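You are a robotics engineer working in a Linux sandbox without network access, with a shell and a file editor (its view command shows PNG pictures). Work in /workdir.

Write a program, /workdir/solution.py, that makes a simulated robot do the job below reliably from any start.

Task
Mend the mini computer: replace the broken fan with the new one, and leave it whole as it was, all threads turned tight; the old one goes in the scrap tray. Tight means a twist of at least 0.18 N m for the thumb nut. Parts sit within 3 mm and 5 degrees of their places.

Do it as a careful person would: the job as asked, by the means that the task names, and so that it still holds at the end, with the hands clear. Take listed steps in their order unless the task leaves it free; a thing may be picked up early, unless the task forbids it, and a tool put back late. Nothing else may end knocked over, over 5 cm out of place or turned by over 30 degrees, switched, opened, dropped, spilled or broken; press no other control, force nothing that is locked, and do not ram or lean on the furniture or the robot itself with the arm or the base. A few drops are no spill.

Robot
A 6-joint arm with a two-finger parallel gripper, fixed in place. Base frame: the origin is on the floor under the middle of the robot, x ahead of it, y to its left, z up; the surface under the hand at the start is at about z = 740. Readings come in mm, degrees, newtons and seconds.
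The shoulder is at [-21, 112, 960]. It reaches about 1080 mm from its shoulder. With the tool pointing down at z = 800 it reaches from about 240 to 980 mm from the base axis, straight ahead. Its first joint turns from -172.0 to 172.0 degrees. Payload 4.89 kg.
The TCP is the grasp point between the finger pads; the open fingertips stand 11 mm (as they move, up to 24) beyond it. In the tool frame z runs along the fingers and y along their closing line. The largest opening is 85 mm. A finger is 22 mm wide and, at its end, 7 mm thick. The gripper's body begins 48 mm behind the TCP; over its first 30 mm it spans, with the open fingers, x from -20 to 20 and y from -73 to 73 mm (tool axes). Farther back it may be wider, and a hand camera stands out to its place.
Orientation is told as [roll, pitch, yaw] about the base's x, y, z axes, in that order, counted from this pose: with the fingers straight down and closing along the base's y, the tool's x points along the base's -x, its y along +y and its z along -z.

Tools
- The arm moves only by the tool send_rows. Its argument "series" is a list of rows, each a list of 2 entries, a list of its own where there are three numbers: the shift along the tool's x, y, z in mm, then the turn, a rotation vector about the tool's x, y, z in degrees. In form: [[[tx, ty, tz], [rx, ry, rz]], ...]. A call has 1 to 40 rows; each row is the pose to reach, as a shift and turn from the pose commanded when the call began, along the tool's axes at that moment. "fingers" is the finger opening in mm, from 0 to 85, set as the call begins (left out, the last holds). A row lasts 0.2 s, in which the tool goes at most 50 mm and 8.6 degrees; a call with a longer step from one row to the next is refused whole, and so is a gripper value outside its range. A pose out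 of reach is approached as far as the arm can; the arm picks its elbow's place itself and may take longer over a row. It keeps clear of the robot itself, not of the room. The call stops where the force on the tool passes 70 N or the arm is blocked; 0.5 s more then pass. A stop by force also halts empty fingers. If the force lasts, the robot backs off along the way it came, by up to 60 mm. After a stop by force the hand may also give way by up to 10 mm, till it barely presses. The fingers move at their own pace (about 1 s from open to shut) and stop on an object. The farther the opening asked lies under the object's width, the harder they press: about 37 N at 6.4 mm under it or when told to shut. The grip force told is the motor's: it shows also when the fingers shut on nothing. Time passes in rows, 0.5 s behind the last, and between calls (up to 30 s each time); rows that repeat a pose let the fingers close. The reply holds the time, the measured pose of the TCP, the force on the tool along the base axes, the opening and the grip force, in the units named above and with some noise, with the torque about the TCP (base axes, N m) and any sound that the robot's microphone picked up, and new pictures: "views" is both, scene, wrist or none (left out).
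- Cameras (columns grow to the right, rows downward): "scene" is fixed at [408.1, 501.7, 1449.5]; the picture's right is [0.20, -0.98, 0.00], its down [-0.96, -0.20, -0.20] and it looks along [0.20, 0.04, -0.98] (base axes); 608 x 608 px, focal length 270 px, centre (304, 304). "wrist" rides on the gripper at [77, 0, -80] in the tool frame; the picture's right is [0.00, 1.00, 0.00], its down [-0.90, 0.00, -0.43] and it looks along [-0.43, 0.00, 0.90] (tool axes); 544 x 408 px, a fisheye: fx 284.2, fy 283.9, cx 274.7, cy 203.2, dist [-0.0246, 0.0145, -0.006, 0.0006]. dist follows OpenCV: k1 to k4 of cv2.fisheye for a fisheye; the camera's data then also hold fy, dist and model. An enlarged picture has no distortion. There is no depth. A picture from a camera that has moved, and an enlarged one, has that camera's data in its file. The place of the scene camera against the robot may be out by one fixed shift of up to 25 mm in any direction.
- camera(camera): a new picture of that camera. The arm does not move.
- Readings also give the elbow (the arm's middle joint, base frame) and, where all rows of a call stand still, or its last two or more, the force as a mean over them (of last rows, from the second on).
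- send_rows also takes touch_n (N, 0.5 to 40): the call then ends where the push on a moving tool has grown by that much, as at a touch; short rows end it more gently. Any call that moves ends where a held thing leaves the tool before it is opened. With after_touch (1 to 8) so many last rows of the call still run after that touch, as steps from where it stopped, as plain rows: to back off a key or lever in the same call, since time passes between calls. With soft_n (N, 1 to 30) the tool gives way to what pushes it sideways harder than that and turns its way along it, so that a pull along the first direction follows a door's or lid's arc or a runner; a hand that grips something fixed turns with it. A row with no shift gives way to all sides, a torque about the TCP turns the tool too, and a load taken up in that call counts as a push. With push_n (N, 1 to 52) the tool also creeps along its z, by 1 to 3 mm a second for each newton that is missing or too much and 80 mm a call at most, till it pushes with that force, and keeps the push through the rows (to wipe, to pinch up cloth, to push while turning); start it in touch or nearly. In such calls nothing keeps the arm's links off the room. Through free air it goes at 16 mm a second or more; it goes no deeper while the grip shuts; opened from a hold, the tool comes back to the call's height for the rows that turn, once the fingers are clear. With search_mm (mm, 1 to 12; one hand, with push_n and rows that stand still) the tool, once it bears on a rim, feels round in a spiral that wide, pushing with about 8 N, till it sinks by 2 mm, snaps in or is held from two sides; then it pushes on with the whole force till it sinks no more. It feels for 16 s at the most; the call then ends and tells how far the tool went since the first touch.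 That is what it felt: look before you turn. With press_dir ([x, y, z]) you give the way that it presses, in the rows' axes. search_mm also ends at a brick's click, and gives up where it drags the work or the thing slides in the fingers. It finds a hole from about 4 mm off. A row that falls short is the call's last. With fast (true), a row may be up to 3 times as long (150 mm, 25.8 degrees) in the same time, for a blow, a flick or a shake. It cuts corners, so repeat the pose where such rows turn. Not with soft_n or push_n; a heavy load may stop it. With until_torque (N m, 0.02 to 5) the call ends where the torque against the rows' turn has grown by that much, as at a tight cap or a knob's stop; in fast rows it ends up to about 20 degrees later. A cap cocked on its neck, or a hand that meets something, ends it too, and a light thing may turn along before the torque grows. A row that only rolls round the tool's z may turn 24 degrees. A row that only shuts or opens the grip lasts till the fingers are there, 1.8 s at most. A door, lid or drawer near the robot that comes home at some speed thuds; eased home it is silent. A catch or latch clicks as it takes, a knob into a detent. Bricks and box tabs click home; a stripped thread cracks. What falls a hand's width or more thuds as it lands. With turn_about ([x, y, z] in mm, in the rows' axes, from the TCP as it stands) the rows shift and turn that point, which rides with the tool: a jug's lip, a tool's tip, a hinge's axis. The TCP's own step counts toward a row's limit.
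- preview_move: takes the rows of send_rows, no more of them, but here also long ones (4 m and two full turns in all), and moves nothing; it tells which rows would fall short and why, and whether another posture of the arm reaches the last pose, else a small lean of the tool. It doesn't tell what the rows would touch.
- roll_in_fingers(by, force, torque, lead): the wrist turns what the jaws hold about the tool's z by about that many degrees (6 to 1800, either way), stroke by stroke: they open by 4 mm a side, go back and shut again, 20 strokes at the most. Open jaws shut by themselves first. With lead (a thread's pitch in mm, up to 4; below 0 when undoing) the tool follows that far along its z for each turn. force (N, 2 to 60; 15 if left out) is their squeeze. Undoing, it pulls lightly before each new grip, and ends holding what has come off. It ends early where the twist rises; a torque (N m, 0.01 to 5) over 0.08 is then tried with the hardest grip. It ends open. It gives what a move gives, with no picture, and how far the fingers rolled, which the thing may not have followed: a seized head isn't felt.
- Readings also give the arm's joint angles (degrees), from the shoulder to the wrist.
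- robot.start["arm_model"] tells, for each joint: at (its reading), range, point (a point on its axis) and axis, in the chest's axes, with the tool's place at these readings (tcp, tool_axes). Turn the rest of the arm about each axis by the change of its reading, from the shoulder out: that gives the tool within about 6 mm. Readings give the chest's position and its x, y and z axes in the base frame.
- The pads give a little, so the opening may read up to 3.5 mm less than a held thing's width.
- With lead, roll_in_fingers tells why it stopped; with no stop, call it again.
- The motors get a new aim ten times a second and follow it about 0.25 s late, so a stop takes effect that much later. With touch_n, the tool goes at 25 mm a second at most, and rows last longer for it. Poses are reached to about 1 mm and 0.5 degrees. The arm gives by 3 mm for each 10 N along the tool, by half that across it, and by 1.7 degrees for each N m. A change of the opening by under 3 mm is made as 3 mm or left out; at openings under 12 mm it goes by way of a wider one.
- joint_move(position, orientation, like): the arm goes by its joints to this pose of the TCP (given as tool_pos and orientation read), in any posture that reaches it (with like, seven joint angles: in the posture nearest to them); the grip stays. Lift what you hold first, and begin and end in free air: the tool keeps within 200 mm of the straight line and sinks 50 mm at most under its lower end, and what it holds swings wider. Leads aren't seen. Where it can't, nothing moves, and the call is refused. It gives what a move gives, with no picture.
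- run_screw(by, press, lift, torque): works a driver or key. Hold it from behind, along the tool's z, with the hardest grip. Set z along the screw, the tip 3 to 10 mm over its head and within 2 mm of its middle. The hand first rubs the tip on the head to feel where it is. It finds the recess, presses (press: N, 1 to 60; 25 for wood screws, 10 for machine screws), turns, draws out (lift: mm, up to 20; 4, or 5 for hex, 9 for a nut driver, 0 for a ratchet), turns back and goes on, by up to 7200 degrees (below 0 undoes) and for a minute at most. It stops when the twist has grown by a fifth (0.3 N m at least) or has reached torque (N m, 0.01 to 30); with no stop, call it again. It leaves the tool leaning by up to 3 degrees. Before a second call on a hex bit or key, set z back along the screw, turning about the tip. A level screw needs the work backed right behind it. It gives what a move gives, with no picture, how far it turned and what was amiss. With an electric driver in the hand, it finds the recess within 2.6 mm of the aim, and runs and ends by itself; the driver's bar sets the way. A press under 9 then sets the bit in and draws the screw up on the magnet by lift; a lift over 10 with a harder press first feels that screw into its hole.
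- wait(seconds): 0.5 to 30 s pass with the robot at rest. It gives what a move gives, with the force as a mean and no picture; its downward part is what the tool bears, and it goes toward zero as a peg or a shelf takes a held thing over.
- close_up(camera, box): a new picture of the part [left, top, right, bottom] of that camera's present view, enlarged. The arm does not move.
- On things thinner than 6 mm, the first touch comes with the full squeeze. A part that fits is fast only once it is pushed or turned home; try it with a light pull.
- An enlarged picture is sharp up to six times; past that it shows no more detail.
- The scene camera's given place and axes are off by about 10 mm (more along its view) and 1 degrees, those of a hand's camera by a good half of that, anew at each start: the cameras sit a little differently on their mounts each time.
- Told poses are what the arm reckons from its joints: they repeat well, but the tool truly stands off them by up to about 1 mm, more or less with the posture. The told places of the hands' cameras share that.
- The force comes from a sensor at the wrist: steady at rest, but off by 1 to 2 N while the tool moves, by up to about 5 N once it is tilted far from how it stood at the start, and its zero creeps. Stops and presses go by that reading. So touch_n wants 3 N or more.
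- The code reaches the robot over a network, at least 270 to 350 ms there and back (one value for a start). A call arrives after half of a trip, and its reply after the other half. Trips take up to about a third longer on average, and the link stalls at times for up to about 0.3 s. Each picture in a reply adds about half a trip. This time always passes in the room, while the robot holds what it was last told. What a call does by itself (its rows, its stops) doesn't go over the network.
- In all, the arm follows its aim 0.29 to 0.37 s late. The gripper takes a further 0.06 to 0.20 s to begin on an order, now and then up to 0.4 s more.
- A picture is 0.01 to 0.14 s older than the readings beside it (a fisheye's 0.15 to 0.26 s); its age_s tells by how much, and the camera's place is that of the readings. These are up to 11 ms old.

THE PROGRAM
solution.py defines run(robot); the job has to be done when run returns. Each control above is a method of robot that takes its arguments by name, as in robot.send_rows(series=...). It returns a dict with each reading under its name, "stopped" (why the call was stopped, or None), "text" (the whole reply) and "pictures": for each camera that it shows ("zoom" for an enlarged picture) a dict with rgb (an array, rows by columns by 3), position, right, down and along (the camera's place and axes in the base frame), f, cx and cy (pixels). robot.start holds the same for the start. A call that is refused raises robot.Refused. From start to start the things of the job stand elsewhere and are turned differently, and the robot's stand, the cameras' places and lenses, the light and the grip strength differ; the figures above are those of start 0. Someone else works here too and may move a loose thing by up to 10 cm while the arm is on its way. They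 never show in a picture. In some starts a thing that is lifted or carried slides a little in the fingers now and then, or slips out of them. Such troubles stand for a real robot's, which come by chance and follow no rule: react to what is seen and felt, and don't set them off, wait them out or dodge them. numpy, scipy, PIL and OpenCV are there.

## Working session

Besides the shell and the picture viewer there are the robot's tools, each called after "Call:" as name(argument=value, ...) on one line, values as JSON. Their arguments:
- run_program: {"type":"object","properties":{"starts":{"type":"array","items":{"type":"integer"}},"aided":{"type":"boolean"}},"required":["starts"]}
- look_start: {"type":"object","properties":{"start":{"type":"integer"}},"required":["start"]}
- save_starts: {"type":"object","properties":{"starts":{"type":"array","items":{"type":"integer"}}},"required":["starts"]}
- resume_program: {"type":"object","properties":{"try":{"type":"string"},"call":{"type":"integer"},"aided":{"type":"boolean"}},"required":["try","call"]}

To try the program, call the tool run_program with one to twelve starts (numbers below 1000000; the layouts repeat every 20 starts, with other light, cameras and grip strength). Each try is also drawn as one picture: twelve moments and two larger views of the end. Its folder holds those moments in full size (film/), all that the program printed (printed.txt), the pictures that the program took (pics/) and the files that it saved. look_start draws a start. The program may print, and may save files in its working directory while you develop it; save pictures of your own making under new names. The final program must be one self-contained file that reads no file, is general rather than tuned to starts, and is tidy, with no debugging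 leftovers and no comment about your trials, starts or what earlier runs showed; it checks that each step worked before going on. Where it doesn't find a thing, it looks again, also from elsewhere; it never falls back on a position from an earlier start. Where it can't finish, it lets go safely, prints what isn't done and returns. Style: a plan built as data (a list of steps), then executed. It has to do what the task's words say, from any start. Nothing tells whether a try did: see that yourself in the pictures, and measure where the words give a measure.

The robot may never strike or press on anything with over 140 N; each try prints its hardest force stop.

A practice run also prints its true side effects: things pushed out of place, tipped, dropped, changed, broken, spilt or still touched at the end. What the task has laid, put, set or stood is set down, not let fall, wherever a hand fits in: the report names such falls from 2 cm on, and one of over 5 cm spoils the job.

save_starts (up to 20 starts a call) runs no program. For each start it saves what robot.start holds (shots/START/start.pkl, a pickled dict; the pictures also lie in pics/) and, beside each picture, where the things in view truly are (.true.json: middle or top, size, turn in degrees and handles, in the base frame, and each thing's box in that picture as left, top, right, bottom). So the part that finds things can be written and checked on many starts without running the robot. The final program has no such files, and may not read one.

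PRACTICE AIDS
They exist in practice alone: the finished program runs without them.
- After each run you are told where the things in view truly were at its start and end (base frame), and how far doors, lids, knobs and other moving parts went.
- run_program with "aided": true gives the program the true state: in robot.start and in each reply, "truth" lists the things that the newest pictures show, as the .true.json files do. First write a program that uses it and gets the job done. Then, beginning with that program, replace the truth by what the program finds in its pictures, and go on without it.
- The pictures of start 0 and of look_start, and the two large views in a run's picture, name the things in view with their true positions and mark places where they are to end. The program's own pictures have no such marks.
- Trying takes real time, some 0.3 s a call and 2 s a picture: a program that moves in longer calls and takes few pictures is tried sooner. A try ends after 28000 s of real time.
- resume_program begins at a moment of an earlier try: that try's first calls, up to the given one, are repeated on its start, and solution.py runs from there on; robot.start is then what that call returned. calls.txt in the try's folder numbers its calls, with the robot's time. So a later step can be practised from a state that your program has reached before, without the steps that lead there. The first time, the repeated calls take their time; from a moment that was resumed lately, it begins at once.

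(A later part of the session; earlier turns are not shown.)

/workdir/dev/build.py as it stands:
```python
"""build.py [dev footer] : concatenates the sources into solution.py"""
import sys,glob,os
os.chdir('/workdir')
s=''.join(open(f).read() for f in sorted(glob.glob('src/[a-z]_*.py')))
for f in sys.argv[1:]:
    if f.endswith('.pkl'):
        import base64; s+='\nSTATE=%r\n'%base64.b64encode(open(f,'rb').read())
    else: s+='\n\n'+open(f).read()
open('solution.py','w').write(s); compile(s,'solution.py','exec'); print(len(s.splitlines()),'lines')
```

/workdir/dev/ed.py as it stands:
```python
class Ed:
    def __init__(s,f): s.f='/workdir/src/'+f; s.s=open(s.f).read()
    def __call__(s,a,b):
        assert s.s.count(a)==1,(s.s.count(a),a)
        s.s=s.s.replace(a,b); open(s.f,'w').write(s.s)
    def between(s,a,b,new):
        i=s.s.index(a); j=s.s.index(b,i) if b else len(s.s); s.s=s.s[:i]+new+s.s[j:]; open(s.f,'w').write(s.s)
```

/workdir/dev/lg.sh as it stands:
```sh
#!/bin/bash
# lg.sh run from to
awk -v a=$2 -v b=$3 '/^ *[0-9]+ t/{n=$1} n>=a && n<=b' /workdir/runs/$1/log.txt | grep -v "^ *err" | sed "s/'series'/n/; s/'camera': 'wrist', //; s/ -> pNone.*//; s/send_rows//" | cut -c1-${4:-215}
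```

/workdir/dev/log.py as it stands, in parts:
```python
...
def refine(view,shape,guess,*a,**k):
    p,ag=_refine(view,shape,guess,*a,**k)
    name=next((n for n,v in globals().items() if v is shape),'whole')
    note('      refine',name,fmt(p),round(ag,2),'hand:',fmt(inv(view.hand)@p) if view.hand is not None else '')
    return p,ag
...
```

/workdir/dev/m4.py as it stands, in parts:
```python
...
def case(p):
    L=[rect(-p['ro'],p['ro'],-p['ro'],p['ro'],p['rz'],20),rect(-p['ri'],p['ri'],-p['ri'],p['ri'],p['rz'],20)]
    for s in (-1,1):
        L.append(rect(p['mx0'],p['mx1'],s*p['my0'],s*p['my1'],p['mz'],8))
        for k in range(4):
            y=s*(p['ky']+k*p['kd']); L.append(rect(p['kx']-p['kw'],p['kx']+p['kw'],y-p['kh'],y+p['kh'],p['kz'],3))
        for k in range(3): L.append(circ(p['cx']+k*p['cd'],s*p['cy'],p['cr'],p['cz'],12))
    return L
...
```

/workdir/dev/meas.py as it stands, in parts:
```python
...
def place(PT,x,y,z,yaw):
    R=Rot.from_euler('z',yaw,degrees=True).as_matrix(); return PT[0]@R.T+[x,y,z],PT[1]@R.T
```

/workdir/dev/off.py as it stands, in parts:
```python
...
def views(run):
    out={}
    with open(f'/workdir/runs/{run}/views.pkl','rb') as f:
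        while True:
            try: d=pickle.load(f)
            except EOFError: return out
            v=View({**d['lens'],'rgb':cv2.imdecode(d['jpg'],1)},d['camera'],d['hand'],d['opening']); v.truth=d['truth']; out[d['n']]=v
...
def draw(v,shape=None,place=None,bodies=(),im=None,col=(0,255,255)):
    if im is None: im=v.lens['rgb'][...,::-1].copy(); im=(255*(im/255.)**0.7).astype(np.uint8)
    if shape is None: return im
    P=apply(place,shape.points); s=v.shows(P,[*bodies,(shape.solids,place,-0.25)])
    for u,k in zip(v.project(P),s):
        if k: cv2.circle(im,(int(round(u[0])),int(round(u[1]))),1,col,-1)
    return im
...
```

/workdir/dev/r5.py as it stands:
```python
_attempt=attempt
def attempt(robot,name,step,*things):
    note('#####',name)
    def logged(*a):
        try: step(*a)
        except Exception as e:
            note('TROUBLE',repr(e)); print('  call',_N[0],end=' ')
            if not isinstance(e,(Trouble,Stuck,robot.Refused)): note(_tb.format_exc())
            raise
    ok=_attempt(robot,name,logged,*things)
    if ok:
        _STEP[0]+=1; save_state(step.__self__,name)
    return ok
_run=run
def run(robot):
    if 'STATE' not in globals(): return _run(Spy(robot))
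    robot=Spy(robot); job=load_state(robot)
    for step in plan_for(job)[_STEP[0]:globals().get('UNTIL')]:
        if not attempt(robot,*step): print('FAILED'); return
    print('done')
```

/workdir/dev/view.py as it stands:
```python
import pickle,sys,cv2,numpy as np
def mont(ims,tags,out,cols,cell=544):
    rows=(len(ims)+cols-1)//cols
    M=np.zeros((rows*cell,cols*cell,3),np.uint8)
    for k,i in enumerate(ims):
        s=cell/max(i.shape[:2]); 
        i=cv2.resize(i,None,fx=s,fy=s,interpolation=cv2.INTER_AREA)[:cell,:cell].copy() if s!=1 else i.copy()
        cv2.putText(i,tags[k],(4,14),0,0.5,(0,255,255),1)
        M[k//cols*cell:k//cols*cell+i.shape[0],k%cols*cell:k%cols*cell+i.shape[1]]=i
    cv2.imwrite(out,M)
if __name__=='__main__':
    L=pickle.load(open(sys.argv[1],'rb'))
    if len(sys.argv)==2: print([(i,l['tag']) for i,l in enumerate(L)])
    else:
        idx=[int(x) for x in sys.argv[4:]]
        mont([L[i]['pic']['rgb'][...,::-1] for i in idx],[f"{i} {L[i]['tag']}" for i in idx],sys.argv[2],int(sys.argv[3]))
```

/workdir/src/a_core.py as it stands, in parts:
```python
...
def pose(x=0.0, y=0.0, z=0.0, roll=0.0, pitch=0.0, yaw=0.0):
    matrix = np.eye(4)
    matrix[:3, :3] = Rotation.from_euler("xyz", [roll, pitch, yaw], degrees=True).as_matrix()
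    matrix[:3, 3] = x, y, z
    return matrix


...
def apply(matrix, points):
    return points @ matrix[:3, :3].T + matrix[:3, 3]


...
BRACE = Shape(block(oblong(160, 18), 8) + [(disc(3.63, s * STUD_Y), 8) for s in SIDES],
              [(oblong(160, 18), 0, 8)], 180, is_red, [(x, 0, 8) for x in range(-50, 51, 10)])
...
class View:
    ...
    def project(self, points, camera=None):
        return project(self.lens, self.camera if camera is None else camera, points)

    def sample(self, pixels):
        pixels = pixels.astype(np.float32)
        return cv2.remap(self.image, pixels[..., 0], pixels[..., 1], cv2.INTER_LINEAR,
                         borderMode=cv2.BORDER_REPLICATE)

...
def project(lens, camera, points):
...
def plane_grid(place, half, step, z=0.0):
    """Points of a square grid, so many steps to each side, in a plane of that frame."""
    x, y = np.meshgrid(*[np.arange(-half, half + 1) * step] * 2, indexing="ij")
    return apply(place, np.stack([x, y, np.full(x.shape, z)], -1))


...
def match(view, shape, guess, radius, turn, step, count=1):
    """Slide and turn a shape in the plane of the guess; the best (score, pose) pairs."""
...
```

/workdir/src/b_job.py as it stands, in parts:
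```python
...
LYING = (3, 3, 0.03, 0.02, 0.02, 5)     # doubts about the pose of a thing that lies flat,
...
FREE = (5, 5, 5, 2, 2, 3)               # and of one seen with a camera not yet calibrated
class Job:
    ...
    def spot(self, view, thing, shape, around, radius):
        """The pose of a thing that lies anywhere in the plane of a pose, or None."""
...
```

View /workdir/runs/019_start1/film.png

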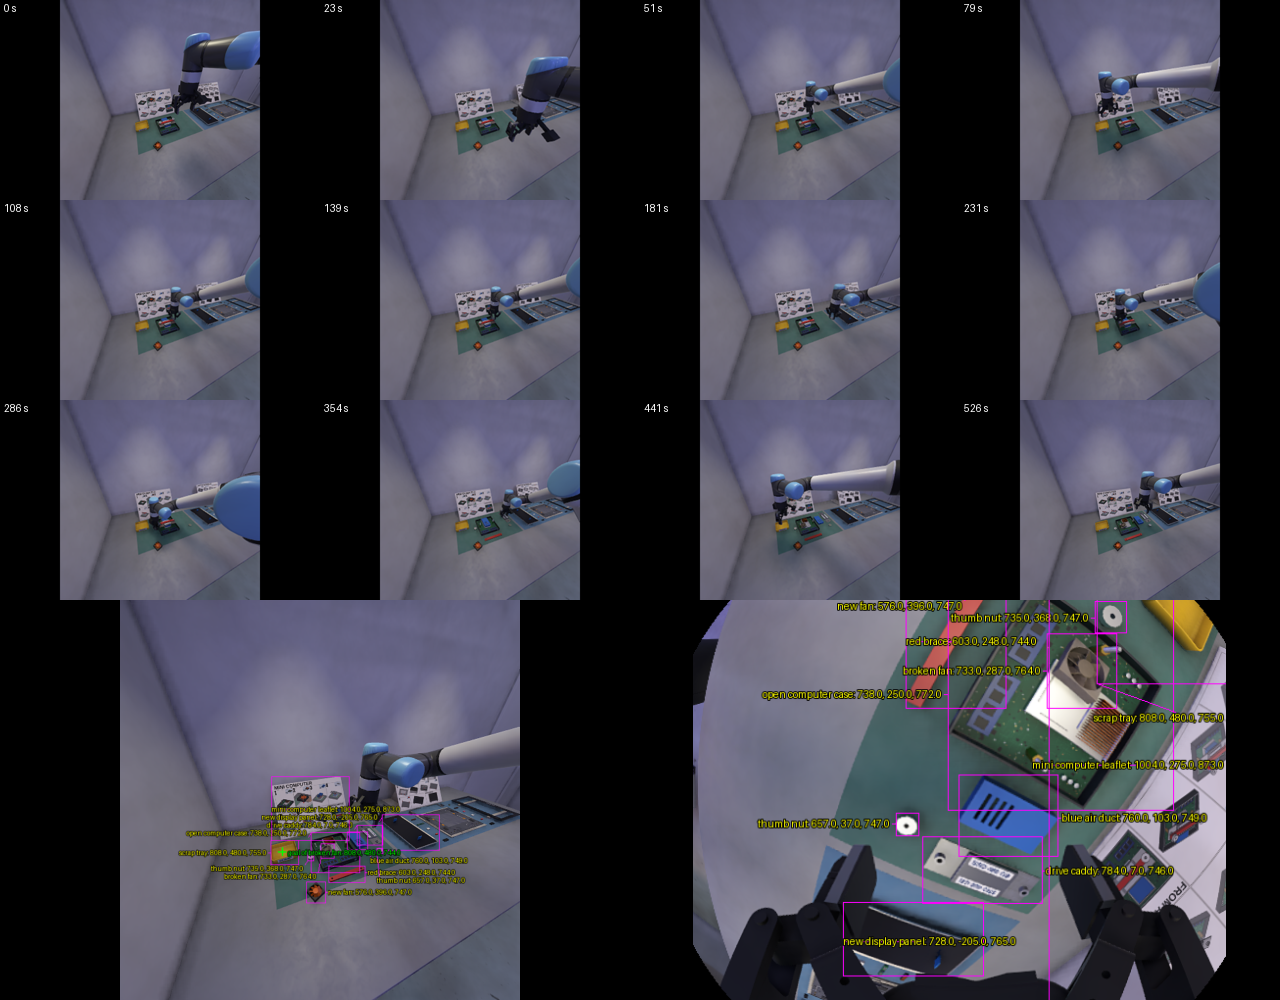

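```bash
cd /workdir && dev/lg.sh 019_start2 166 190; echo ......; dev/lg.sh 019_start3 108 126
```

```text
 166 t377.7  {n: 5, 'end': [-0.9, -0.0, 51.6, -0.0, 0.0, 0.0]} -> p[530.2, 556.9, 804.3] o[0.0, -0.2, 124.4] F[-0.4, -0.8, 0.5] T[0.08, -0.09, 0.02] w49.9 g27.8 j-85.3 
 167 t381.1  {n: 13, 'touch_n': 3, 'end': [-0.0, -0.0, 38.0, 0.0, -0.0, -0.0]} -> p[530.6, 557.3, 770.2] o[-0.1, -0.2, 124.5] F[-0.2, -0.9, 1.6] T[0.13, -0.08, 0.03] w49.9 g27.7 j-85.3 stopped in row 13: the force o
 168 t382.7  {n: 1, 'fingers': 60.0, 'end': [0.0, 0.0, 0.0, 0.0, -0.0, -0.0]} -> p[530.6, 557.3, 770.2] o[0.0, -0.2, 124.5] F[-0.48, -1.19, 1.14] T[0.14, -0.09, 0.02] w60.1 g0.0 j-85.3 
 169 t387.3  {n: 18, 'touch_n': 5, 'end': [0.0, 0.0, -85.9, 0.0, -0.0, -0.0]} -> p[530.0, 556.9, 856.4] o[0.0, -0.2, 124.5] F[-0.7, -0.6, -0.4] T[0.07, -0.11, -0.01] w60.1 g0.0 j-85.3 
===== put the broken fan in the scrap tray state 169 mount [-78.43, -1.49, 71.57, 154.32, -0.09, 89.68] bench 740.09 case [687.88, 350.53, 740.09, 0.0, 0.0, 0.06]
##### fit the new fan
 170 t391.6  {n: 17, 'fingers': 60, 'end': [408.7, 34.3, 0.0, -0.0, -0.0, 107.3]} -> p[731.8, 199.7, 856.6] o[-0.2, -0.1, 16.9] F[-0.2, 0.1, 0.7] T[-0.01, -0.03, 0.0] w60.1 g0.1 j-11.3 
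 171 tNone close_up {'box': [213, 129, 344, 249]}
      refine NEW_FAN [732.09, 200.31, 740.08, -0.0, -0.0, 16.83] 0.77 hand: [0.25, 0.91, -116.52, 0.2, 0.1, -0.07]
 172 t394.2  {n: 5, 'end': [-0.2, -0.1, 57.4, 0.0, -0.0, 0.3]} -> p[732.1, 200.1, 799.1] o[-0.2, -0.1, 17.0] F[-0.5, -0.5, 1.2] T[0.07, -0.08, 0.01] w60.1 g0.1 j-11.4 
 173 t395.5  {n: 2, 'end': [-0.0, 0.1, 1.5, -0.1, 0.1, 0.1]} -> p[732.0, 200.0, 797.1] o[0.3, 0.0, 16.5] F[-0.8, -1.1, 0.4] T[0.15, -0.11, 0.01] w60.1 g0.1 j-11.0 
 174 t396.9  {n: 2, 'end': [-0.1, 0.2, 0.9, 0.2, 0.0, -0.2]} -> p[732.2, 200.2, 795.9] o[-0.2, -0.1, 17.0] F[-0.3, -0.1, 0.8] T[0.01, -0.05, 0.01] w60.1 g0.0 j-11.4 
 175 t399.6  {n: 9, 'touch_n': 4, 'end': [-0.0, 0.0, 30.0, 0.0, -0.0, 0.0]} -> p[731.7, 200.2, 766.0] o[-0.2, -0.1, 17.0] F[-0.5, -0.8, 0.4] T[0.1, -0.09, 0.02] w60.1 g0.1 j-11.3 
 176 t401.2  {n: 1, 'fingers': 40.0, 'end': [0.0, 0.0, 0.0, 0.0, -0.0, 0.0]} -> p[731.7, 200.2, 766.1] o[-0.2, -0.1, 17.0] F[-0.43, -0.87, 0.69] T[0.1, -0.09, 0.02] w49.9 g28.6 j-11.3 
 177 t404.9  {n: 22, 'touch_n': 5, 'end': [0.1, -0.1, -89.9, 0.0, -0.0, 0.0]} -> p[731.8, 200.3, 822.3] o[-0.2, -0.2, 17.0] F[0.5, -0.7, 0.4] T[0.09, 0.07, 0.0] w40.0 g0.0 j-11.3 stopped in row 15: the held thing le
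TROUBLE Trouble('the new fan has slipped out of the fingers')
 178 t407.3  {n: 7, 'touch_n': 5, 'end': [0.0, -0.0, -33.8, 0.0, -0.0, 0.0]} -> p[731.8, 200.7, 856.2] o[-0.2, -0.2, 17.0] F[0.0, -0.7, 0.1] T[0.09, 0.01, 0.0] w40.0 g0.0 j-11.3 
 179 t409.6  {n: 4, 'fingers': 60, 'end': [-0.0, -0.3, 0.0, -0.1, -0.1, 0.1]} -> p[731.8, 200.7, 856.2] o[-0.2, -0.1, 17.0] F[-0.2, -0.7, 0.1] T[0.09, -0.02, 0.0] w60.1 g0.0 j-11.3 
 180 tNone close_up {'box': [212, 130, 343, 249]}
      refine NEW_FAN [732.46, 200.45, 740.08, -0.0, 0.0, 17.1] 0.75 hand: [0.36, -0.03, -116.12, 0.2, 0.1, 0.1]
 181 t412.2  {n: 5, 'end': [-0.2, -0.0, 57.4, 0.0, 0.0, -0.3]} -> p[732.8, 200.1, 799.0] o[-0.2, -0.1, 17.0] F[0.1, -0.8, 0.0] T[0.1, 0.01, 0.03] w60.1 g0.1 j-11.4 
 182 t413.6  {n: 2, 'end': [0.2, 0.3, 1.4, -0.1, 0.1, -0.1]} -> p[732.7, 200.7, 797.3] o[-0.2, -0.1, 17.0] F[0.0, -0.4, 0.8] T[0.04, -0.02, 0.03] w60.1 g0.1 j-11.3 
 183 t414.9  {n: 2, 'end': [0.2, -0.1, 1.1, -0.1, 0.1, -0.1]} -> p[732.0, 200.3, 796.6] o[0.2, -0.1, 17.3] F[0.0, -1.5, 0.5] T[0.2, -0.01, 0.01] w60.1 g0.1 j-11.8 
 184 t417.6  {n: 9, 'touch_n': 4, 'end': [-0.1, -0.1, 30.0, 0.0, -0.0, -0.0]} -> p[731.7, 200.5, 766.4] o[0.2, -0.1, 17.3] F[-0.2, -0.7, 0.4] T[0.08, -0.04, 0.0] w60.1 g0.1 j-11.8 
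 185 t419.2  {n: 1, 'fingers': 40.0, 'end': [-0.0, -0.0, 0.0, 0.0, -0.0, -0.0]} -> p[731.7, 200.5, 766.6] o[0.2, -0.1, 17.3] F[-0.3, -0.8, 0.62] T[0.09, -0.04, 0.01] w49.9 g28.7 j-11.8 
 186 t424.6  {n: 22, 'touch_n': 5, 'end': [0.2, 0.4, -89.9, 0.0, -0.0, -0.0]} -> p[731.6, 200.8, 856.3] o[0.2, -0.1, 17.3] F[-0.1, -0.3, -0.7] T[0.04, -0.01, -0.03] w49.9 g29.0 j-11.8 
 187 t427.0  {n: 7, 'end': [-1.7, 156.8, 0.8, 0.3, -0.2, 17.0]} -> p[687.0, 351.3, 855.7] o[0.2, -0.1, 0.5] F[0.1, -0.8, 0.6] T[0.11, 0.0, 0.02] w49.9 g28.4 j18.0 
 188 tNone close_up {'box': [106, 49, 443, 313]}
        true new fan (688.0, 351.0, 837.0) -180.0 0
      refine CASE [687.8, 350.81, 740.1, 0.0, 0.0, 0.15] 0.92 hand: [0.6, -0.9, -115.6, -0.2, 0.1, -0.35]
 189 tNone close_up {'box': [192, 207, 364, 335]}
      refine NEW_FAN [687.84, 351.19, 829.06, 0.01, 1.14, 0.44] 0.79 hand: [0.79, -0.21, -26.64, -0.19, 1.24, -0.07]
 190 t430.1  {n: 5, 'end': [0.7, 0.1, 55.9, -0.2, -1.2, 0.0]} -> p[686.3, 350.5, 800.1] o[0.2, -1.5, 0.4] F[-0.6, -0.7, 0.3] T[0.1, -0.1, 0.02] w49.9 g28.8 j18.1 
......
 108 t264.1  {n: 4, 'end': [0.2, 0.0, 9.5, -0.0, 0.0, 0.1]} -> p[737.5, 300.4, 847.2] o[-0.1, -0.2, 90.1] F[-0.4, -0.4, 0.5] T[0.02, -0.06, 0.01] w27.6 g0.1 j-76.6 
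 109 t265.5  {n: 2, 'end': [0.3, -0.2, 1.4, -0.1, 0.1, 0.1]} -> p[737.5, 299.9, 845.1] o[-0.1, -0.2, 90.1] F[-0.3, -0.1, -0.2] T[-0.01, -0.05, 0.0] w27.6 g0.1 j-76.7 
 110 t266.9  {n: 2, 'end': [-0.0, -0.2, 0.8, -0.1, 0.1, 0.1]} -> p[738.2, 299.4, 844.3] o[0.0, 0.2, 89.6] F[-0.2, -0.3, 0.1] T[0.01, -0.03, -0.01] w27.6 g0.0 j-76.1 
 111 t269.8  {n: 9, 'touch_n': 4, 'end': [-0.1, -0.1, 30.0, 0.0, 0.0, 0.0]} -> p[738.3, 299.8, 814.7] o[0.0, 0.2, 89.6] F[-0.2, -0.1, 0.5] T[-0.01, -0.03, 0.0] w27.6 g0.1 j-76.1 
 112 t271.3  {n: 1, 'fingers': 8.0, 'end': [0.0, 0.0, 0.0, 0.0, 0.0, 0.0]} -> p[738.3, 299.9, 814.9] o[0.0, 0.2, 89.6] F[-0.23, -0.21, 0.61] T[0.05, -0.03, 0.0] w18.0 g35.6 j-76.1 
 113 t272.6  {n: 2, 'end': [0.0, 0.0, -3.0, 0.0, 0.0, 0.0]} -> p[738.6, 299.6, 817.6] o[0.0, 0.2, 89.6] F[-0.3, -0.3, -0.3] T[0.02, -0.05, 0.0] w18.0 g36.0 j-76.1 
 114 t274.1  {n: 2, 'end': [0.0, 0.0, -1.5, 0.0, 0.0, 0.0]} -> p[738.3, 299.7, 819.1] o[0.0, 0.2, 89.6] F[-0.2, -0.5, -0.3] T[0.04, -0.05, -0.01] w18.0 g36.1 j-76.1 
 115 t277.2  {n: 11, 'touch_n': 5, 'end': [0.2, 0.1, -37.2, 0.0, 0.0, 0.0]} -> p[738.1, 299.6, 856.2] o[0.0, 0.2, 89.6] F[-0.1, -0.6, -0.6] T[0.06, -0.01, -0.01] w18.0 g36.2 j-76.1 
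 116 t279.4  {n: 7, 'end': [-2.9, 134.9, 0.3, 0.1, -0.3, 0.0]} -> p[602.7, 303.8, 856.7] o[0.0, -0.1, 89.6] F[0.2, -0.4, 0.4] T[0.04, 0.03, 0.01] w7.6 g0.1 j-72.8 heard: thud stopped in row 7: the held thing left th
TROUBLE Trouble('the arm was stopped: stopped in row 7: the held thing left the tool; the commanded pose is now the measured one')
TROUBLE Trouble('the brace has slipped out of the fingers')
 117 t281.2  {n: 4, 'fingers': 28, 'end': [-0.8, 0.5, -0.0, 0.1, -0.3, -0.2]} -> p[602.2, 304.9, 856.6] o[-0.1, -0.5, 89.6] F[-0.4, -0.7, 0.1] T[0.07, -0.06, 0.01] w27.6 g0.0 j-72.9 
 118 tNone close_up {'box': [234, 52, 303, 281]}
        true red brace (443.0, 306.0, 744.0) -90.0 180
      refine BRACE [616.78, 317.91, 740.41, 0.0, -0.0, 75.6] 0.02 hand: [12.1, -14.29, -116.33, -0.02, 0.51, -14.0]
 119 t284.3  {n: 4, 'fingers': 85, 'end': [0.0, 0.0, 0.0, 0.0, 0.0, 58.9]} -> p[602.2, 304.8, 856.6] o[0.3, -0.3, 30.8] F[0.3, -0.8, 0.2] T[0.09, 0.04, 0.0] w85.2 g0.0 j-14.1 
 120 t286.7  {n: 7, 'fingers': 85, 'end': [42.8, 25.8, -104.0, 0.0, 0.0, 31.1]} -> p[552.1, 304.0, 960.9] o[0.4, -0.1, -0.4] F[0.0, -0.2, -0.6] T[0.0, 0.0, 0.0] w85.2 g0.1 j18.5 
 121 tNone camera {'camera': 'wrist'}
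      refine BRACE [442.88, 305.83, 740.41, 0.0, -0.0, 89.67] 1.0 hand: [-109.62, -0.47, -220.31, 0.1, 0.4, 90.07]
      refine BRACE [652.24, 294.76, 740.41, 0.0, 0.0, 89.8] 0.54 hand: [99.82, -10.08, -220.6, 0.1, 0.4, 90.2]
      refine BRACE [652.26, 309.22, 740.41, 0.0, -0.0, 89.79] 0.56 hand: [99.73, 4.38, -220.7, 0.1, 0.4, 90.19]
      refine BRACE [442.81, 297.51, 740.41, 0.0, 0.0, 89.7] 0.78 hand: [-109.62, -8.79, -220.25, 0.1, 0.4, 90.1]
      refine BRACE [652.33, 318.34, 740.41, 0.0, -0.0, 89.73] 0.52 hand: [99.74, 13.5, -220.77, 0.1, 0.4, 90.13]
      refine BRACE [652.23, 286.54, 740.41, 0.0, -0.0, 89.82] 0.52 hand: [99.87, -18.3, -220.55, 0.1, 0.4, 90.22]
TROUBLE Trouble('the brace was not where it had been')
 122 t290.3  {n: 4, 'fingers': 28, 'end': [0.0, 0.0, 0.0, 0.0, 0.0, -51.5]} -> p[552.3, 304.0, 960.8] o[-0.1, -0.4, 51.4] F[0.1, -0.5, -0.1] T[0.05, 0.01, -0.01] w28.4 g0.0 j-33.2 
 123 t292.8  {n: 8, 'fingers': 28, 'end': [66.6, 86.7, 104.0, 0.0, 0.0, -38.2]} -> p[443.0, 306.9, 856.6] o[0.0, -0.3, 89.5] F[-0.1, -0.2, 0.4] T[0.01, -0.01, 0.01] w28.4 g0.1 j-66.8 
 124 tNone close_up {'box': [234, 53, 303, 281]}
      refine BRACE [443.1, 305.85, 740.4, 0.0, 0.0, 89.68] 0.84 hand: [-1.65, -0.11, -116.19, 0.0, 0.3, 0.18]
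 125 t295.2  {n: 5, 'end': [-0.0, -0.2, 57.9, -0.0, 0.0, -0.0]} -> p[443.4, 306.8, 798.4] o[0.0, -0.3, 89.5] F[-0.1, -0.1, 0.3] T[-0.02, -0.02, 0.01] w28.4 g0.1 j-66.8 
 126 t296.7  {n: 2, 'end': [0.7, 0.2, 1.1, -0.0, 0.2, -0.1]} -> p[442.8, 306.0, 797.2] o[0.0, -0.3, 89.5] F[0.0, -0.4, 0.4] T[0.03, 0.01, 0.0] w28.4 g0.1 j-66.9 
```

```bash
cd /workdir && dev/lg.sh 019_start3 190 207; echo ....;  dev/lg.sh 019_start3 338 348
```

```text
 190 t428.7  {n: 17, 'touch_n': 5, 'end': [-5.8, 4.1, -82.3, -0.0, 0.0, 0.0]} -> p[806.8, 529.8, 856.4] o[3.2, -4.4, -0.4] F[-0.3, -0.5, -0.8] T[0.04, -0.07, -0.01] w60.0 g0.0 j27.1 
===== put the broken fan in the scrap tray state 190 mount [-77.74, 3.62, 86.98, 154.84, -0.03, 90.38] bench 740.41 case [737.48, 300.54, 740.41, 0.0, 0.0, 0.42]
##### fit the new fan
 191 t432.1  {n: 12, 'fingers': 60, 'end': [156.8, -40.7, -13.2, 0.0, 5.3, -69.7]} -> p[650.3, 489.4, 856.0] o[-0.1, -0.2, 69.7] F[0.2, -0.1, -0.3] T[-0.02, 0.01, -0.02] w60.0 g0.1 j-40.1 
 192 tNone close_up {'box': [207, 125, 331, 240]}
      refine NEW_FAN [649.53, 489.81, 740.4, -0.0, 0.0, -20.17] 0.65 hand: [-0.29, 1.07, -115.6, -0.2, 0.1, -89.87]
 193 t434.5  {n: 5, 'end': [-0.5, -0.1, 57.4, -0.0, 0.0, -0.1]} -> p[650.0, 489.6, 798.0] o[0.0, -0.2, 69.6] F[-0.3, -0.5, -0.1] T[0.04, -0.06, 0.01] w60.0 g0.2 j-40.0 
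 194 t435.9  {n: 2, 'end': [-0.0, 0.4, 0.5, -0.0, 0.1, -0.2]} -> p[650.0, 489.6, 798.2] o[0.0, -0.2, 69.6] F[-0.2, -0.6, 0.0] T[0.06, -0.05, 0.0] w60.0 g0.1 j-40.0 
 195 t437.2  {n: 2, 'end': [-0.0, 0.4, 1.5, -0.0, 0.1, -0.2]} -> p[649.2, 490.2, 796.3] o[0.0, -0.2, 70.1] F[-0.3, -0.3, 0.1] T[0.0, -0.05, -0.01] w60.0 g0.2 j-40.5 
 196 t440.0  {n: 9, 'touch_n': 4, 'end': [-0.1, -0.0, 30.0, -0.0, -0.0, 0.0]} -> p[648.8, 489.8, 766.8] o[0.0, -0.2, 70.1] F[-0.6, -0.3, 0.1] T[0.01, -0.1, 0.0] w60.0 g0.2 j-40.5 
 197 t441.6  {n: 1, 'fingers': 40.0, 'end': [0.0, 0.0, -0.0, -0.0, -0.0, 0.0]} -> p[648.8, 489.8, 766.9] o[0.0, -0.2, 70.1] F[-0.43, -0.4, 0.06] T[0.02, -0.09, 0.01] w40.0 g0.1 j-40.5 
 198 t443.2  {n: 1, 'fingers': 60.0, 'end': [0.0, 0.0, -0.0, -0.0, -0.0, 0.0]} -> p[648.8, 489.8, 766.9] o[0.0, -0.2, 70.1] F[-0.45, -0.4, 0.09] T[-0.01, -0.09, 0.0] w60.0 g0.1 j-40.5 
TROUBLE Trouble('the fingers have not closed on the new fan')
 199 t447.8  {n: 18, 'touch_n': 5, 'end': [0.4, 0.0, -89.4, -0.0, -0.0, 0.0]} -> p[648.9, 490.0, 855.7] o[0.0, -0.2, 70.1] F[-0.2, -0.5, -0.8] T[0.03, -0.04, 0.0] w60.0 g0.0 j-40.4 
 200 t449.5  {n: 4, 'fingers': 60, 'end': [0.0, -0.7, 0.0, 0.0, -0.3, 0.3]} -> p[649.9, 489.9, 855.7] o[0.0, -0.2, 69.6] F[-0.1, -0.4, -0.4] T[0.02, -0.03, -0.01] w60.0 g0.1 j-40.0 
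 201 tNone close_up {'box': [206, 126, 330, 240]}
      refine NEW_FAN [664.95, 491.44, 740.4, -0.0, 0.0, -9.94] 0.01 hand: [6.29, -13.57, -115.32, -0.2, 0.04, -79.54]
 202 t452.1  {n: 3, 'fingers': 85, 'end': [0.0, 0.0, 0.0, 0.0, 0.0, 38.8]} -> p[649.9, 489.9, 855.8] o[-0.1, -0.2, 30.8] F[-0.5, -0.7, -0.9] T[0.05, -0.07, -0.01] w84.8 g0.2 j-1.1 
 203 t454.5  {n: 7, 'fingers': 85, 'end': [42.8, 25.8, -104.0, 0.0, 0.0, 31.1]} -> p[599.8, 489.3, 959.7] o[0.4, 0.0, -0.2] F[-0.2, -0.6, -0.5] T[0.05, -0.05, 0.0] w84.8 g0.0 j31.7 
 204 tNone camera {'camera': 'wrist'}
      refine NEW_FAN [813.4, 531.72, 740.41, 0.0, 0.0, -0.35] 0.8 hand: [213.45, 41.64, -219.59, -0.4, -0.0, -0.15]
      refine NEW_FAN [697.69, 558.81, 740.41, -0.0, 0.0, -17.69] 0.83 hand: [97.64, 68.32, -219.78, -0.38, -0.12, -17.49]
      refine NEW_FAN [798.21, 532.01, 740.41, -0.0, -0.0, 3.93] 0.0 hand: [198.26, 41.87, -219.59, -0.4, 0.03, 4.13]
      refine NEW_FAN [689.0, 560.58, 740.41, -0.0, 0.0, -9.05] 0.4 hand: [88.96, 70.05, -219.79, -0.4, -0.06, -8.85]
      refine NEW_FAN [819.43, 531.67, 740.41, 0.0, 0.0, 0.2] 0.84 hand: [219.48, 41.6, -219.59, -0.4, 0.0, 0.4]
      refine NEW_FAN [681.0, 561.44, 740.41, -0.0, -0.0, 2.89] 0.36 hand: [80.94, 70.89, -219.79, -0.4, 0.02, 3.09]
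TROUBLE Trouble('the new fan was not where it had been')
 205 t457.5  {n: 3, 'fingers': 60, 'end': [0.0, 0.0, 0.0, 0.0, 0.0, -32.6]} -> p[599.9, 489.3, 959.5] o[0.2, -0.4, 32.5] F[-0.3, -0.3, -0.7] T[0.01, -0.07, -0.01] w60.0 g0.0 j-1.0 
 206 t460.1  {n: 8, 'fingers': 60, 'end': [-119.9, 5.3, 104.0, 0.0, 0.0, -39.8]} -> p[698.4, 558.7, 856.0] o[0.1, -0.5, 72.2] F[-0.4, -0.9, 0.4] T[0.08, -0.07, 0.01] w60.0 g0.1 j-40.2 
 207 tNone close_up {'box': [207, 126, 330, 239]}
      refine NEW_FAN [697.86, 559.06, 740.4, -0.0, 0.0, -17.79] 0.69 hand: [-0.83, 0.42, -115.6, -0.5, -0.1, -89.99]
....
 338 t748.1  {n: 5, 'end': [0.0, 0.0, 0.0, -0.0, -0.0, -103.0]} -> p[734.2, 418.4, 855.8] o[0.0, -0.2, 162.6] F[-0.2, -0.3, -0.4] T[0.01, -0.04, 0.0] w24.8 g34.0 j-140.5 
 339 t750.4  {n: 6, 'end': [16.7, 46.6, -0.2, -0.2, 0.2, -17.9]} -> p[736.4, 369.0, 856.1] o[0.2, -0.2, -179.3] F[-0.7, 0.0, -0.3] T[-0.04, -0.1, 0.0] w24.8 g34.4 j-162.1 
 340 tNone close_up {'box': [210, 49, 490, 303]}
        true thumb nut (736.0, 369.0, 835.0) 16.0 0
      refine CASE [739.14, 300.8, 740.4, 0.01, 0.01, 0.38] 0.48 hand: [-2.31, 67.83, -115.93, 0.21, -0.19, 179.68]
 341 t753.2  {n: 7, 'end': [0.0, 0.0, 0.0, 0.0, 0.0, 153.3]} -> p[736.4, 369.0, 856.0] o[-0.1, 0.0, 27.6] F[-0.1, -0.3, -0.4] T[0.0, -0.03, 0.0] w24.8 g34.1 j-8.9 
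 342 t755.6  {n: 7, 'end': [75.1, -38.1, -44.0, 0.0, 0.0, 27.0]} -> p[687.2, 300.6, 900.0] o[-0.1, -0.2, 0.4] F[-0.4, -0.6, -0.7] T[0.05, -0.07, 0.0] w24.8 g33.6 j14.2 
 343 tNone camera {'camera': 'wrist'}
        true thumb nut (688.0, 301.0, 879.0) -164.0 0
      refine CASE [737.45, 300.24, 740.4, -0.0, 0.0, 0.34] 0.89 hand: [49.69, -0.43, -159.78, 0.1, 0.2, -0.06]
      refine CASE [737.45, 300.27, 740.4, -0.0, 0.0, 0.36] 0.88 hand: [49.69, -0.41, -159.78, 0.1, 0.2, -0.04]
      refine CASE [733.26, 299.61, 740.4, 0.0, 0.0, -90.33] 0.45 hand: [45.49, -1.03, -159.76, -0.2, 0.1, -90.73]
      refine CASE [766.82, 297.29, 740.41, 0.0, -0.0, -2.19] 0.33 hand: [79.03, -3.59, -159.88, 0.09, 0.2, -2.59]
      refine CASE [737.56, 284.28, 740.4, -0.0, 0.0, 0.37] 0.63 hand: [49.68, -16.39, -159.8, 0.1, 0.2, -0.03]
      refine CASE [659.26, 299.81, 740.4, -0.0, -0.0, -89.87] 0.28 hand: [-28.5, -0.32, -159.5, -0.2, 0.1, -90.27]
TROUBLE Trouble('the computer is not where it was')
 344 t758.9  {n: 7, 'end': [0.0, 0.0, 0.0, 0.0, 0.0, -153.4]} -> p[687.3, 300.9, 899.6] o[-0.1, 0.1, 153.6] F[-0.3, -0.4, -0.8] T[0.02, -0.05, 0.01] w24.8 g33.6 j-139.1 
 345 t761.2  {n: 7, 'end': [13.7, -82.5, 44.0, 0.0, 0.0, -26.9]} -> p[735.8, 368.8, 856.2] o[0.3, 0.2, -179.4] F[-0.8, -0.6, -0.3] T[0.03, -0.12, 0.01] w24.8 g34.1 j-161.9 
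 346 tNone close_up {'box': [210, 49, 490, 304]}
        true thumb nut (736.0, 368.0, 835.0) 16.0 1
      refine CASE [737.72, 300.73, 740.39, 0.01, 0.0, 0.44] 0.88 hand: [-0.8, 67.48, -116.17, 0.31, 0.21, 179.84]
 347 tNone close_up {'box': [224, 219, 305, 293]}
      refine NUT [736.35, 368.52, 828.75, -0.58, -0.23, 31.35] 1.0 hand: [-0.45, 0.14, -27.46, -0.22, -0.22, -149.25]
      refine NUT [736.21, 368.53, 828.63, -0.36, -0.02, 31.36] 1.0 hand: [-0.31, 0.13, -27.57, -0.0, -0.0, -149.24]
 348 t764.1  {n: 4, 'end': [-0.2, -0.5, 12.0, 0.0, -0.0, 0.6]} -> p[735.8, 368.7, 844.2] o[0.3, 0.1, -180.0] F[-0.5, -0.2, 0.1] T[-0.02, -0.08, 0.01] w24.8 g34.0 j-161.4 
```

```bash
cd /workdir && cat > /tmp/t.py <<'EOF'
import sys; sys.path.insert(0,'/workdir/dev')
from off import *
V=views('019_start3'); print(list(V))
a=[draw(V[n]) for n in (124,107)]
ns=[n for n in V if 125<n<135 or 255<n<300]; print(ns)
a+=[draw(V[ns[0]])]
h=950
a=[cv2.resize(i,(int(i.shape[1]*h/i.shape[0]),h)) for i in a]
cv2.imwrite('m1.png',np.hstack(a))
EOF
python3 /tmp/t.py; grep "true red brace" runs/019_start3/log.txt
```

```text
[2, 4, 7, 10, 13, 16, 24, 26, 29, 30, 64, 71, 72, 100, 106, 107, 118, 121, 124, 132, 138, 139, 150, 156, 157, 168, 174, 175, 185, 186, 192, 201, 204, 207, 215, 216, 218, 226, 234, 235, 237, 248, 257, 258, 260, 268, 276, 277, 279, 288, 297, 298, 300, 331, 340, 343, 346, 347, 349, 377, 378, 402, 403]
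[132, 257, 258, 260, 268, 276, 277, 279, 288, 297, 298]
        true red brace (738.0, 300.0, 792.0) -90.0 0
        true red brace (443.0, 306.0, 744.0) -90.0 180
        true red brace (603.0, 303.0, 834.0) -90.0 179
        true red brace (604.0, 304.0, 745.0) -90.0 180
        true red brace (737.0, 301.0, 834.0) -89.0 179
        true red brace (738.0, 300.0, 822.0) -90.0 180
        true red brace (738.0, 301.0, 792.0) -90.0 180
```

View /workdir/m1.png

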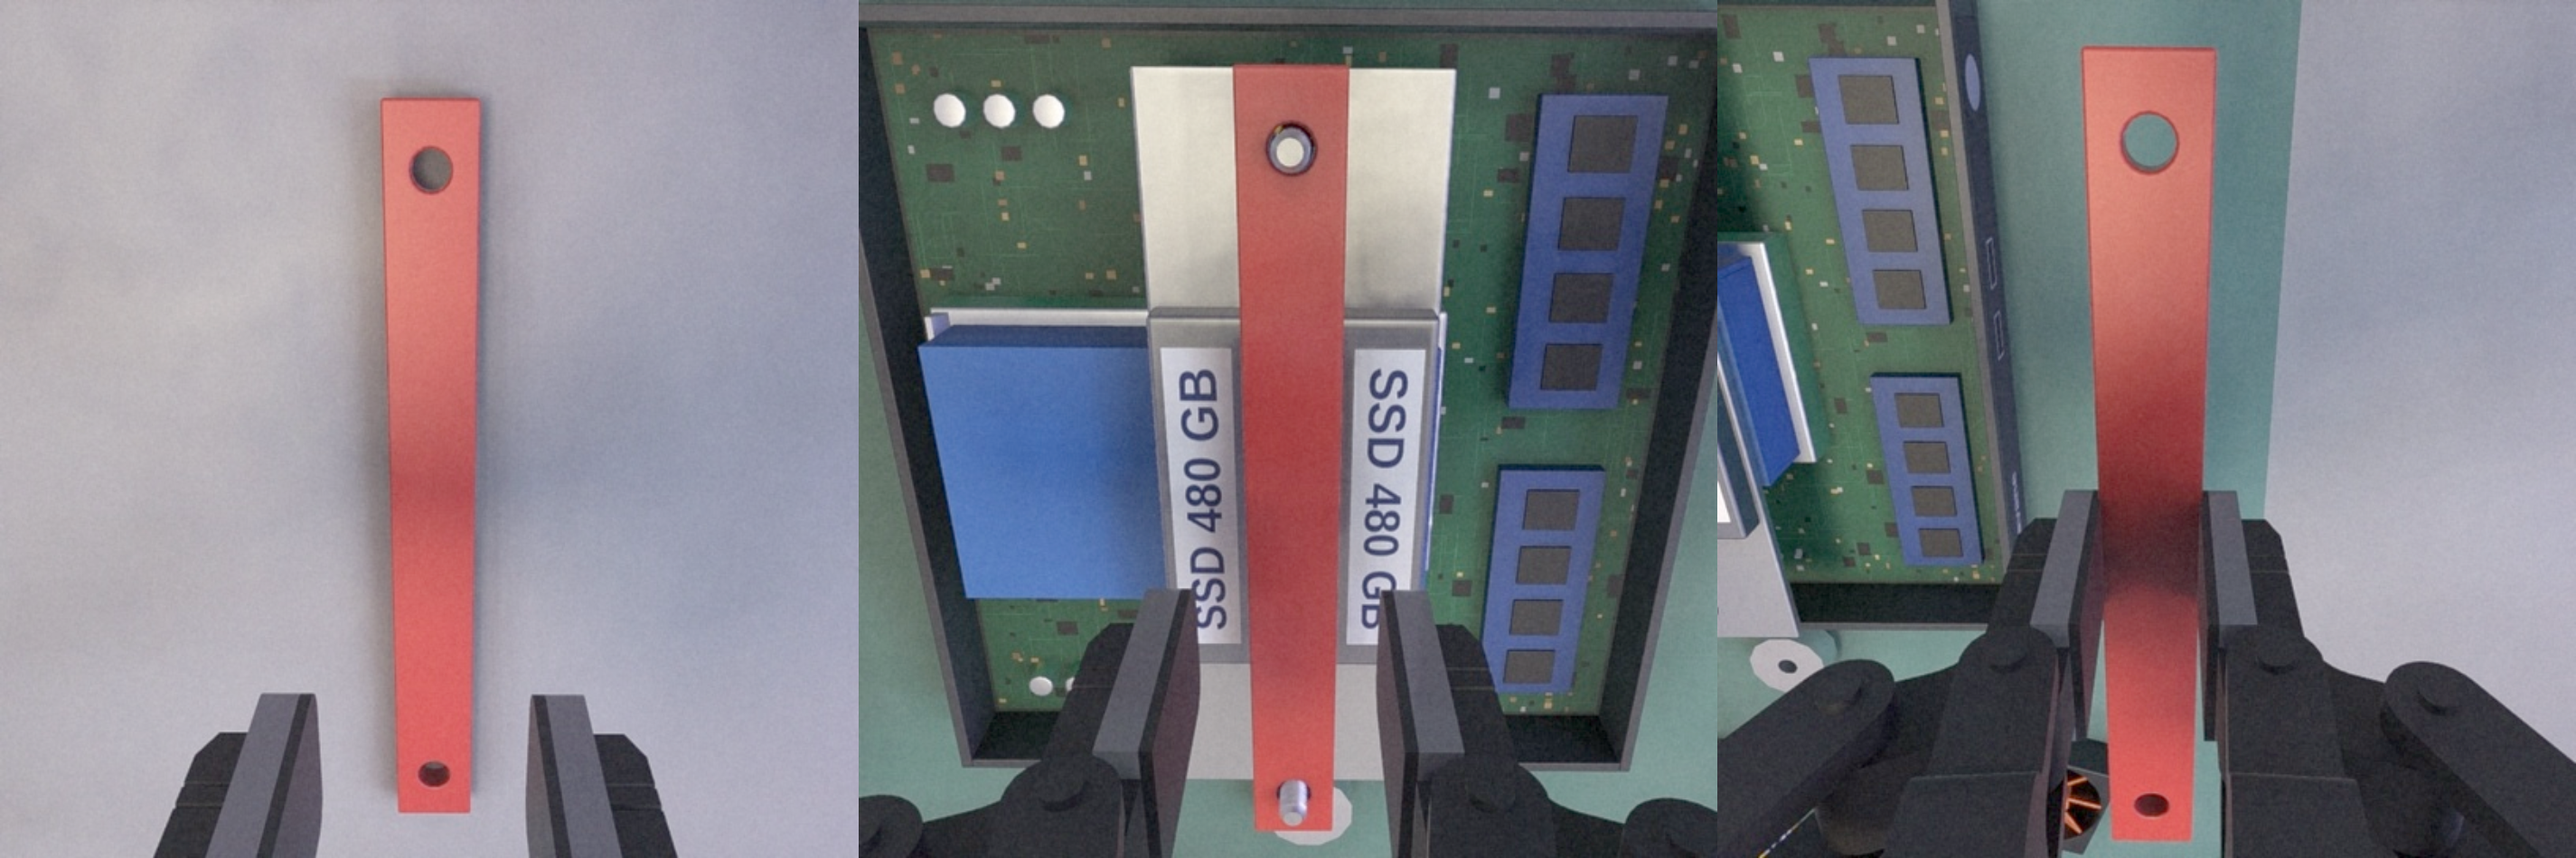

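```bash
cd /workdir && cat > /tmp/t.py <<'EOF'
import sys; sys.path.insert(0,'/workdir/dev')
from off import *
import re
def rect(v,place,z):
    g=plane_grid(place@pose(x=68),150,0.1,z)
    return (255*(v.sample(v.project(g))[...,::-1]/255)**0.7).astype(np.uint8)
rows=[]
for run in ('019_start3','019_start4','019_start2'):
    V=views(run); n=None; row=[]; last={}
    for l in open(f'runs/{run}/log.txt'):
        m=re.match(r' *(\d+) t',l)
        if m: n=int(m[1])
        m=re.match(r' *refine BRACE (\[.*?\]) ([\d.]+)',l)
        if m and float(m[2])>0.7 and 'dist' not in V[n].lens: last[n]=pose(*eval(m[1]))
    for n,p in last.items():
        v=V[n]
        if norm(apply(p,np.array([68,0,0]))-v.camera[:3,3])>norm(apply(p,np.array([-68,0,0]))-v.camera[:3,3]): p=p@pose(yaw=180)
        im=rect(v,p,8).copy(); cv2.putText(im,f'{run[-1]}:{n}',(5,20),0,0.7,(255,255,255),2); row.append(im)
    rows.append(np.hstack((row+[row[0]*0]*6)[:6]))
cv2.imwrite('m1.png',np.vstack(rows))
EOF
python3 /tmp/t.py
```

```text
(no output)
```

View /workdir/m1.png

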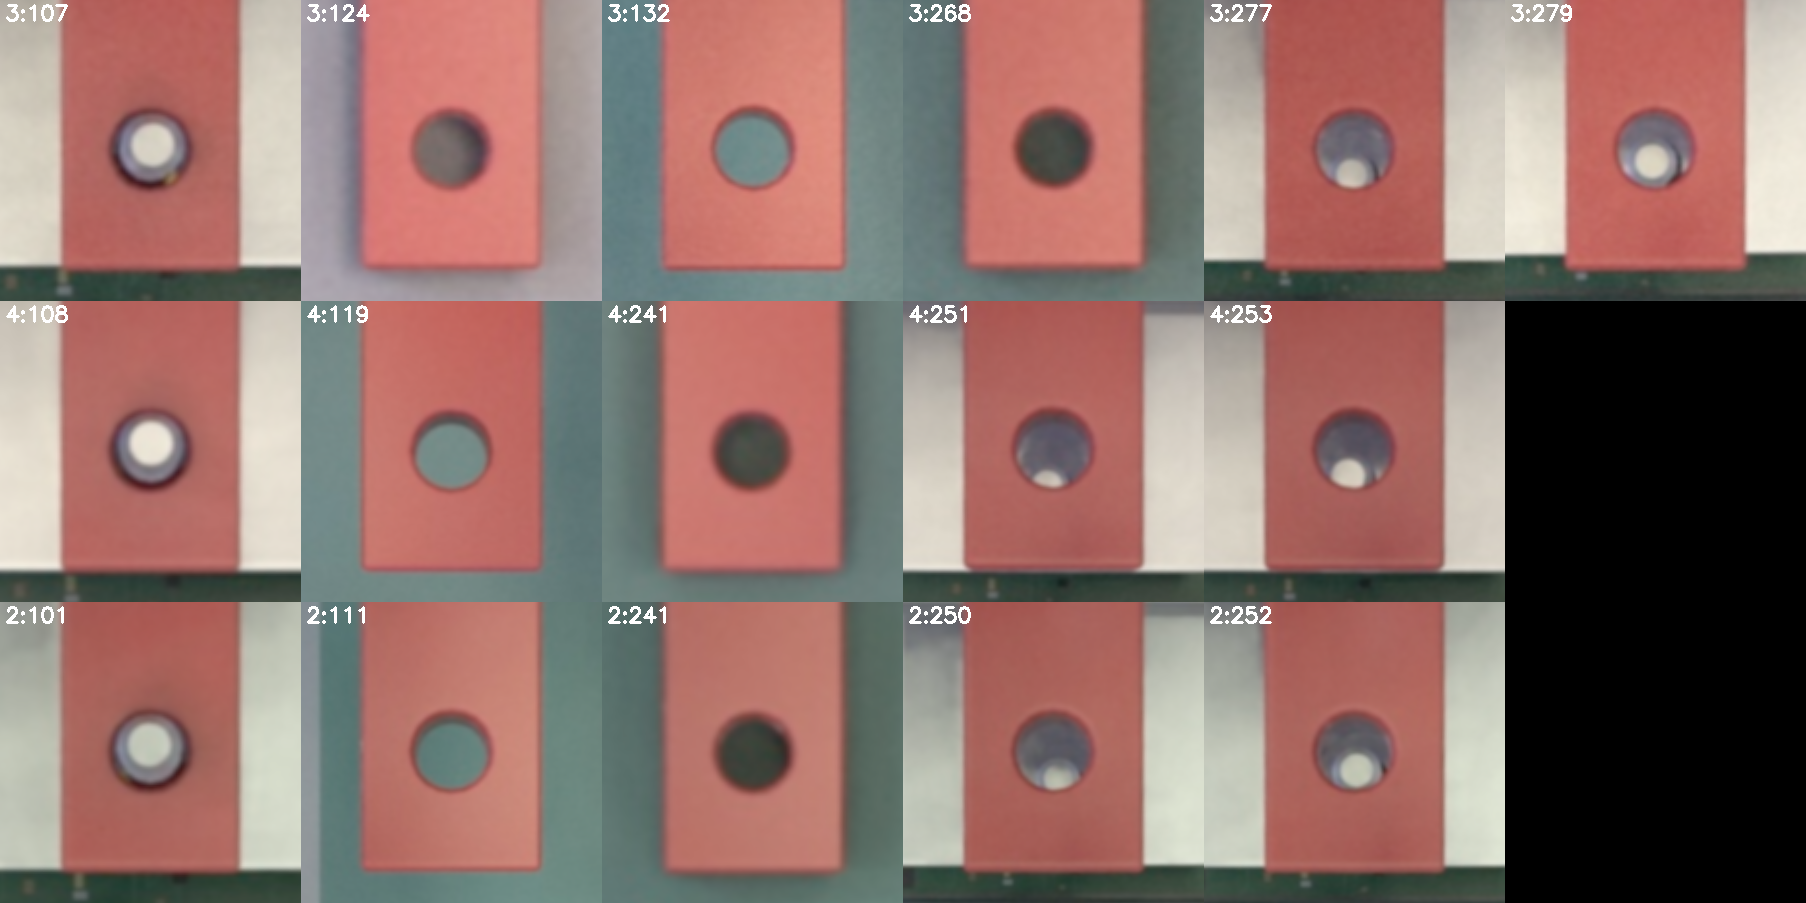

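```bash
cd /workdir && cat > /tmp/e1.py <<'EOF'
import sys; sys.path.insert(0,'/workdir/dev')
from ed import Ed
e=Ed('b_job.py')
e('''    def spot(self, view, thing, shape, around, radius):''','''    def spot(self, view, thing, shape, around, radius, doubt=LYING):''')
e('''            place, agreement = refine(view, shape, place, LYING, bodies, 2 * step)
''','''            if thing is not self.case and place[0, 3] > self.case.pose[0, 3] + 150:
                continue                    # the leaflet behind the mat shows the parts
            place, agreement = refine(view, shape, place, doubt, bodies, 2 * step)
''')
e('''            place = self.spot(view, self.case, whole, around, 200)
''','''            place = self.spot(view, self.case, whole, around, 200, FREE)
''')
EOF
python3 /tmp/e1.py; python3 dev/build.py dev/log.py dev/r5.py
```

```text
1214 lines
```

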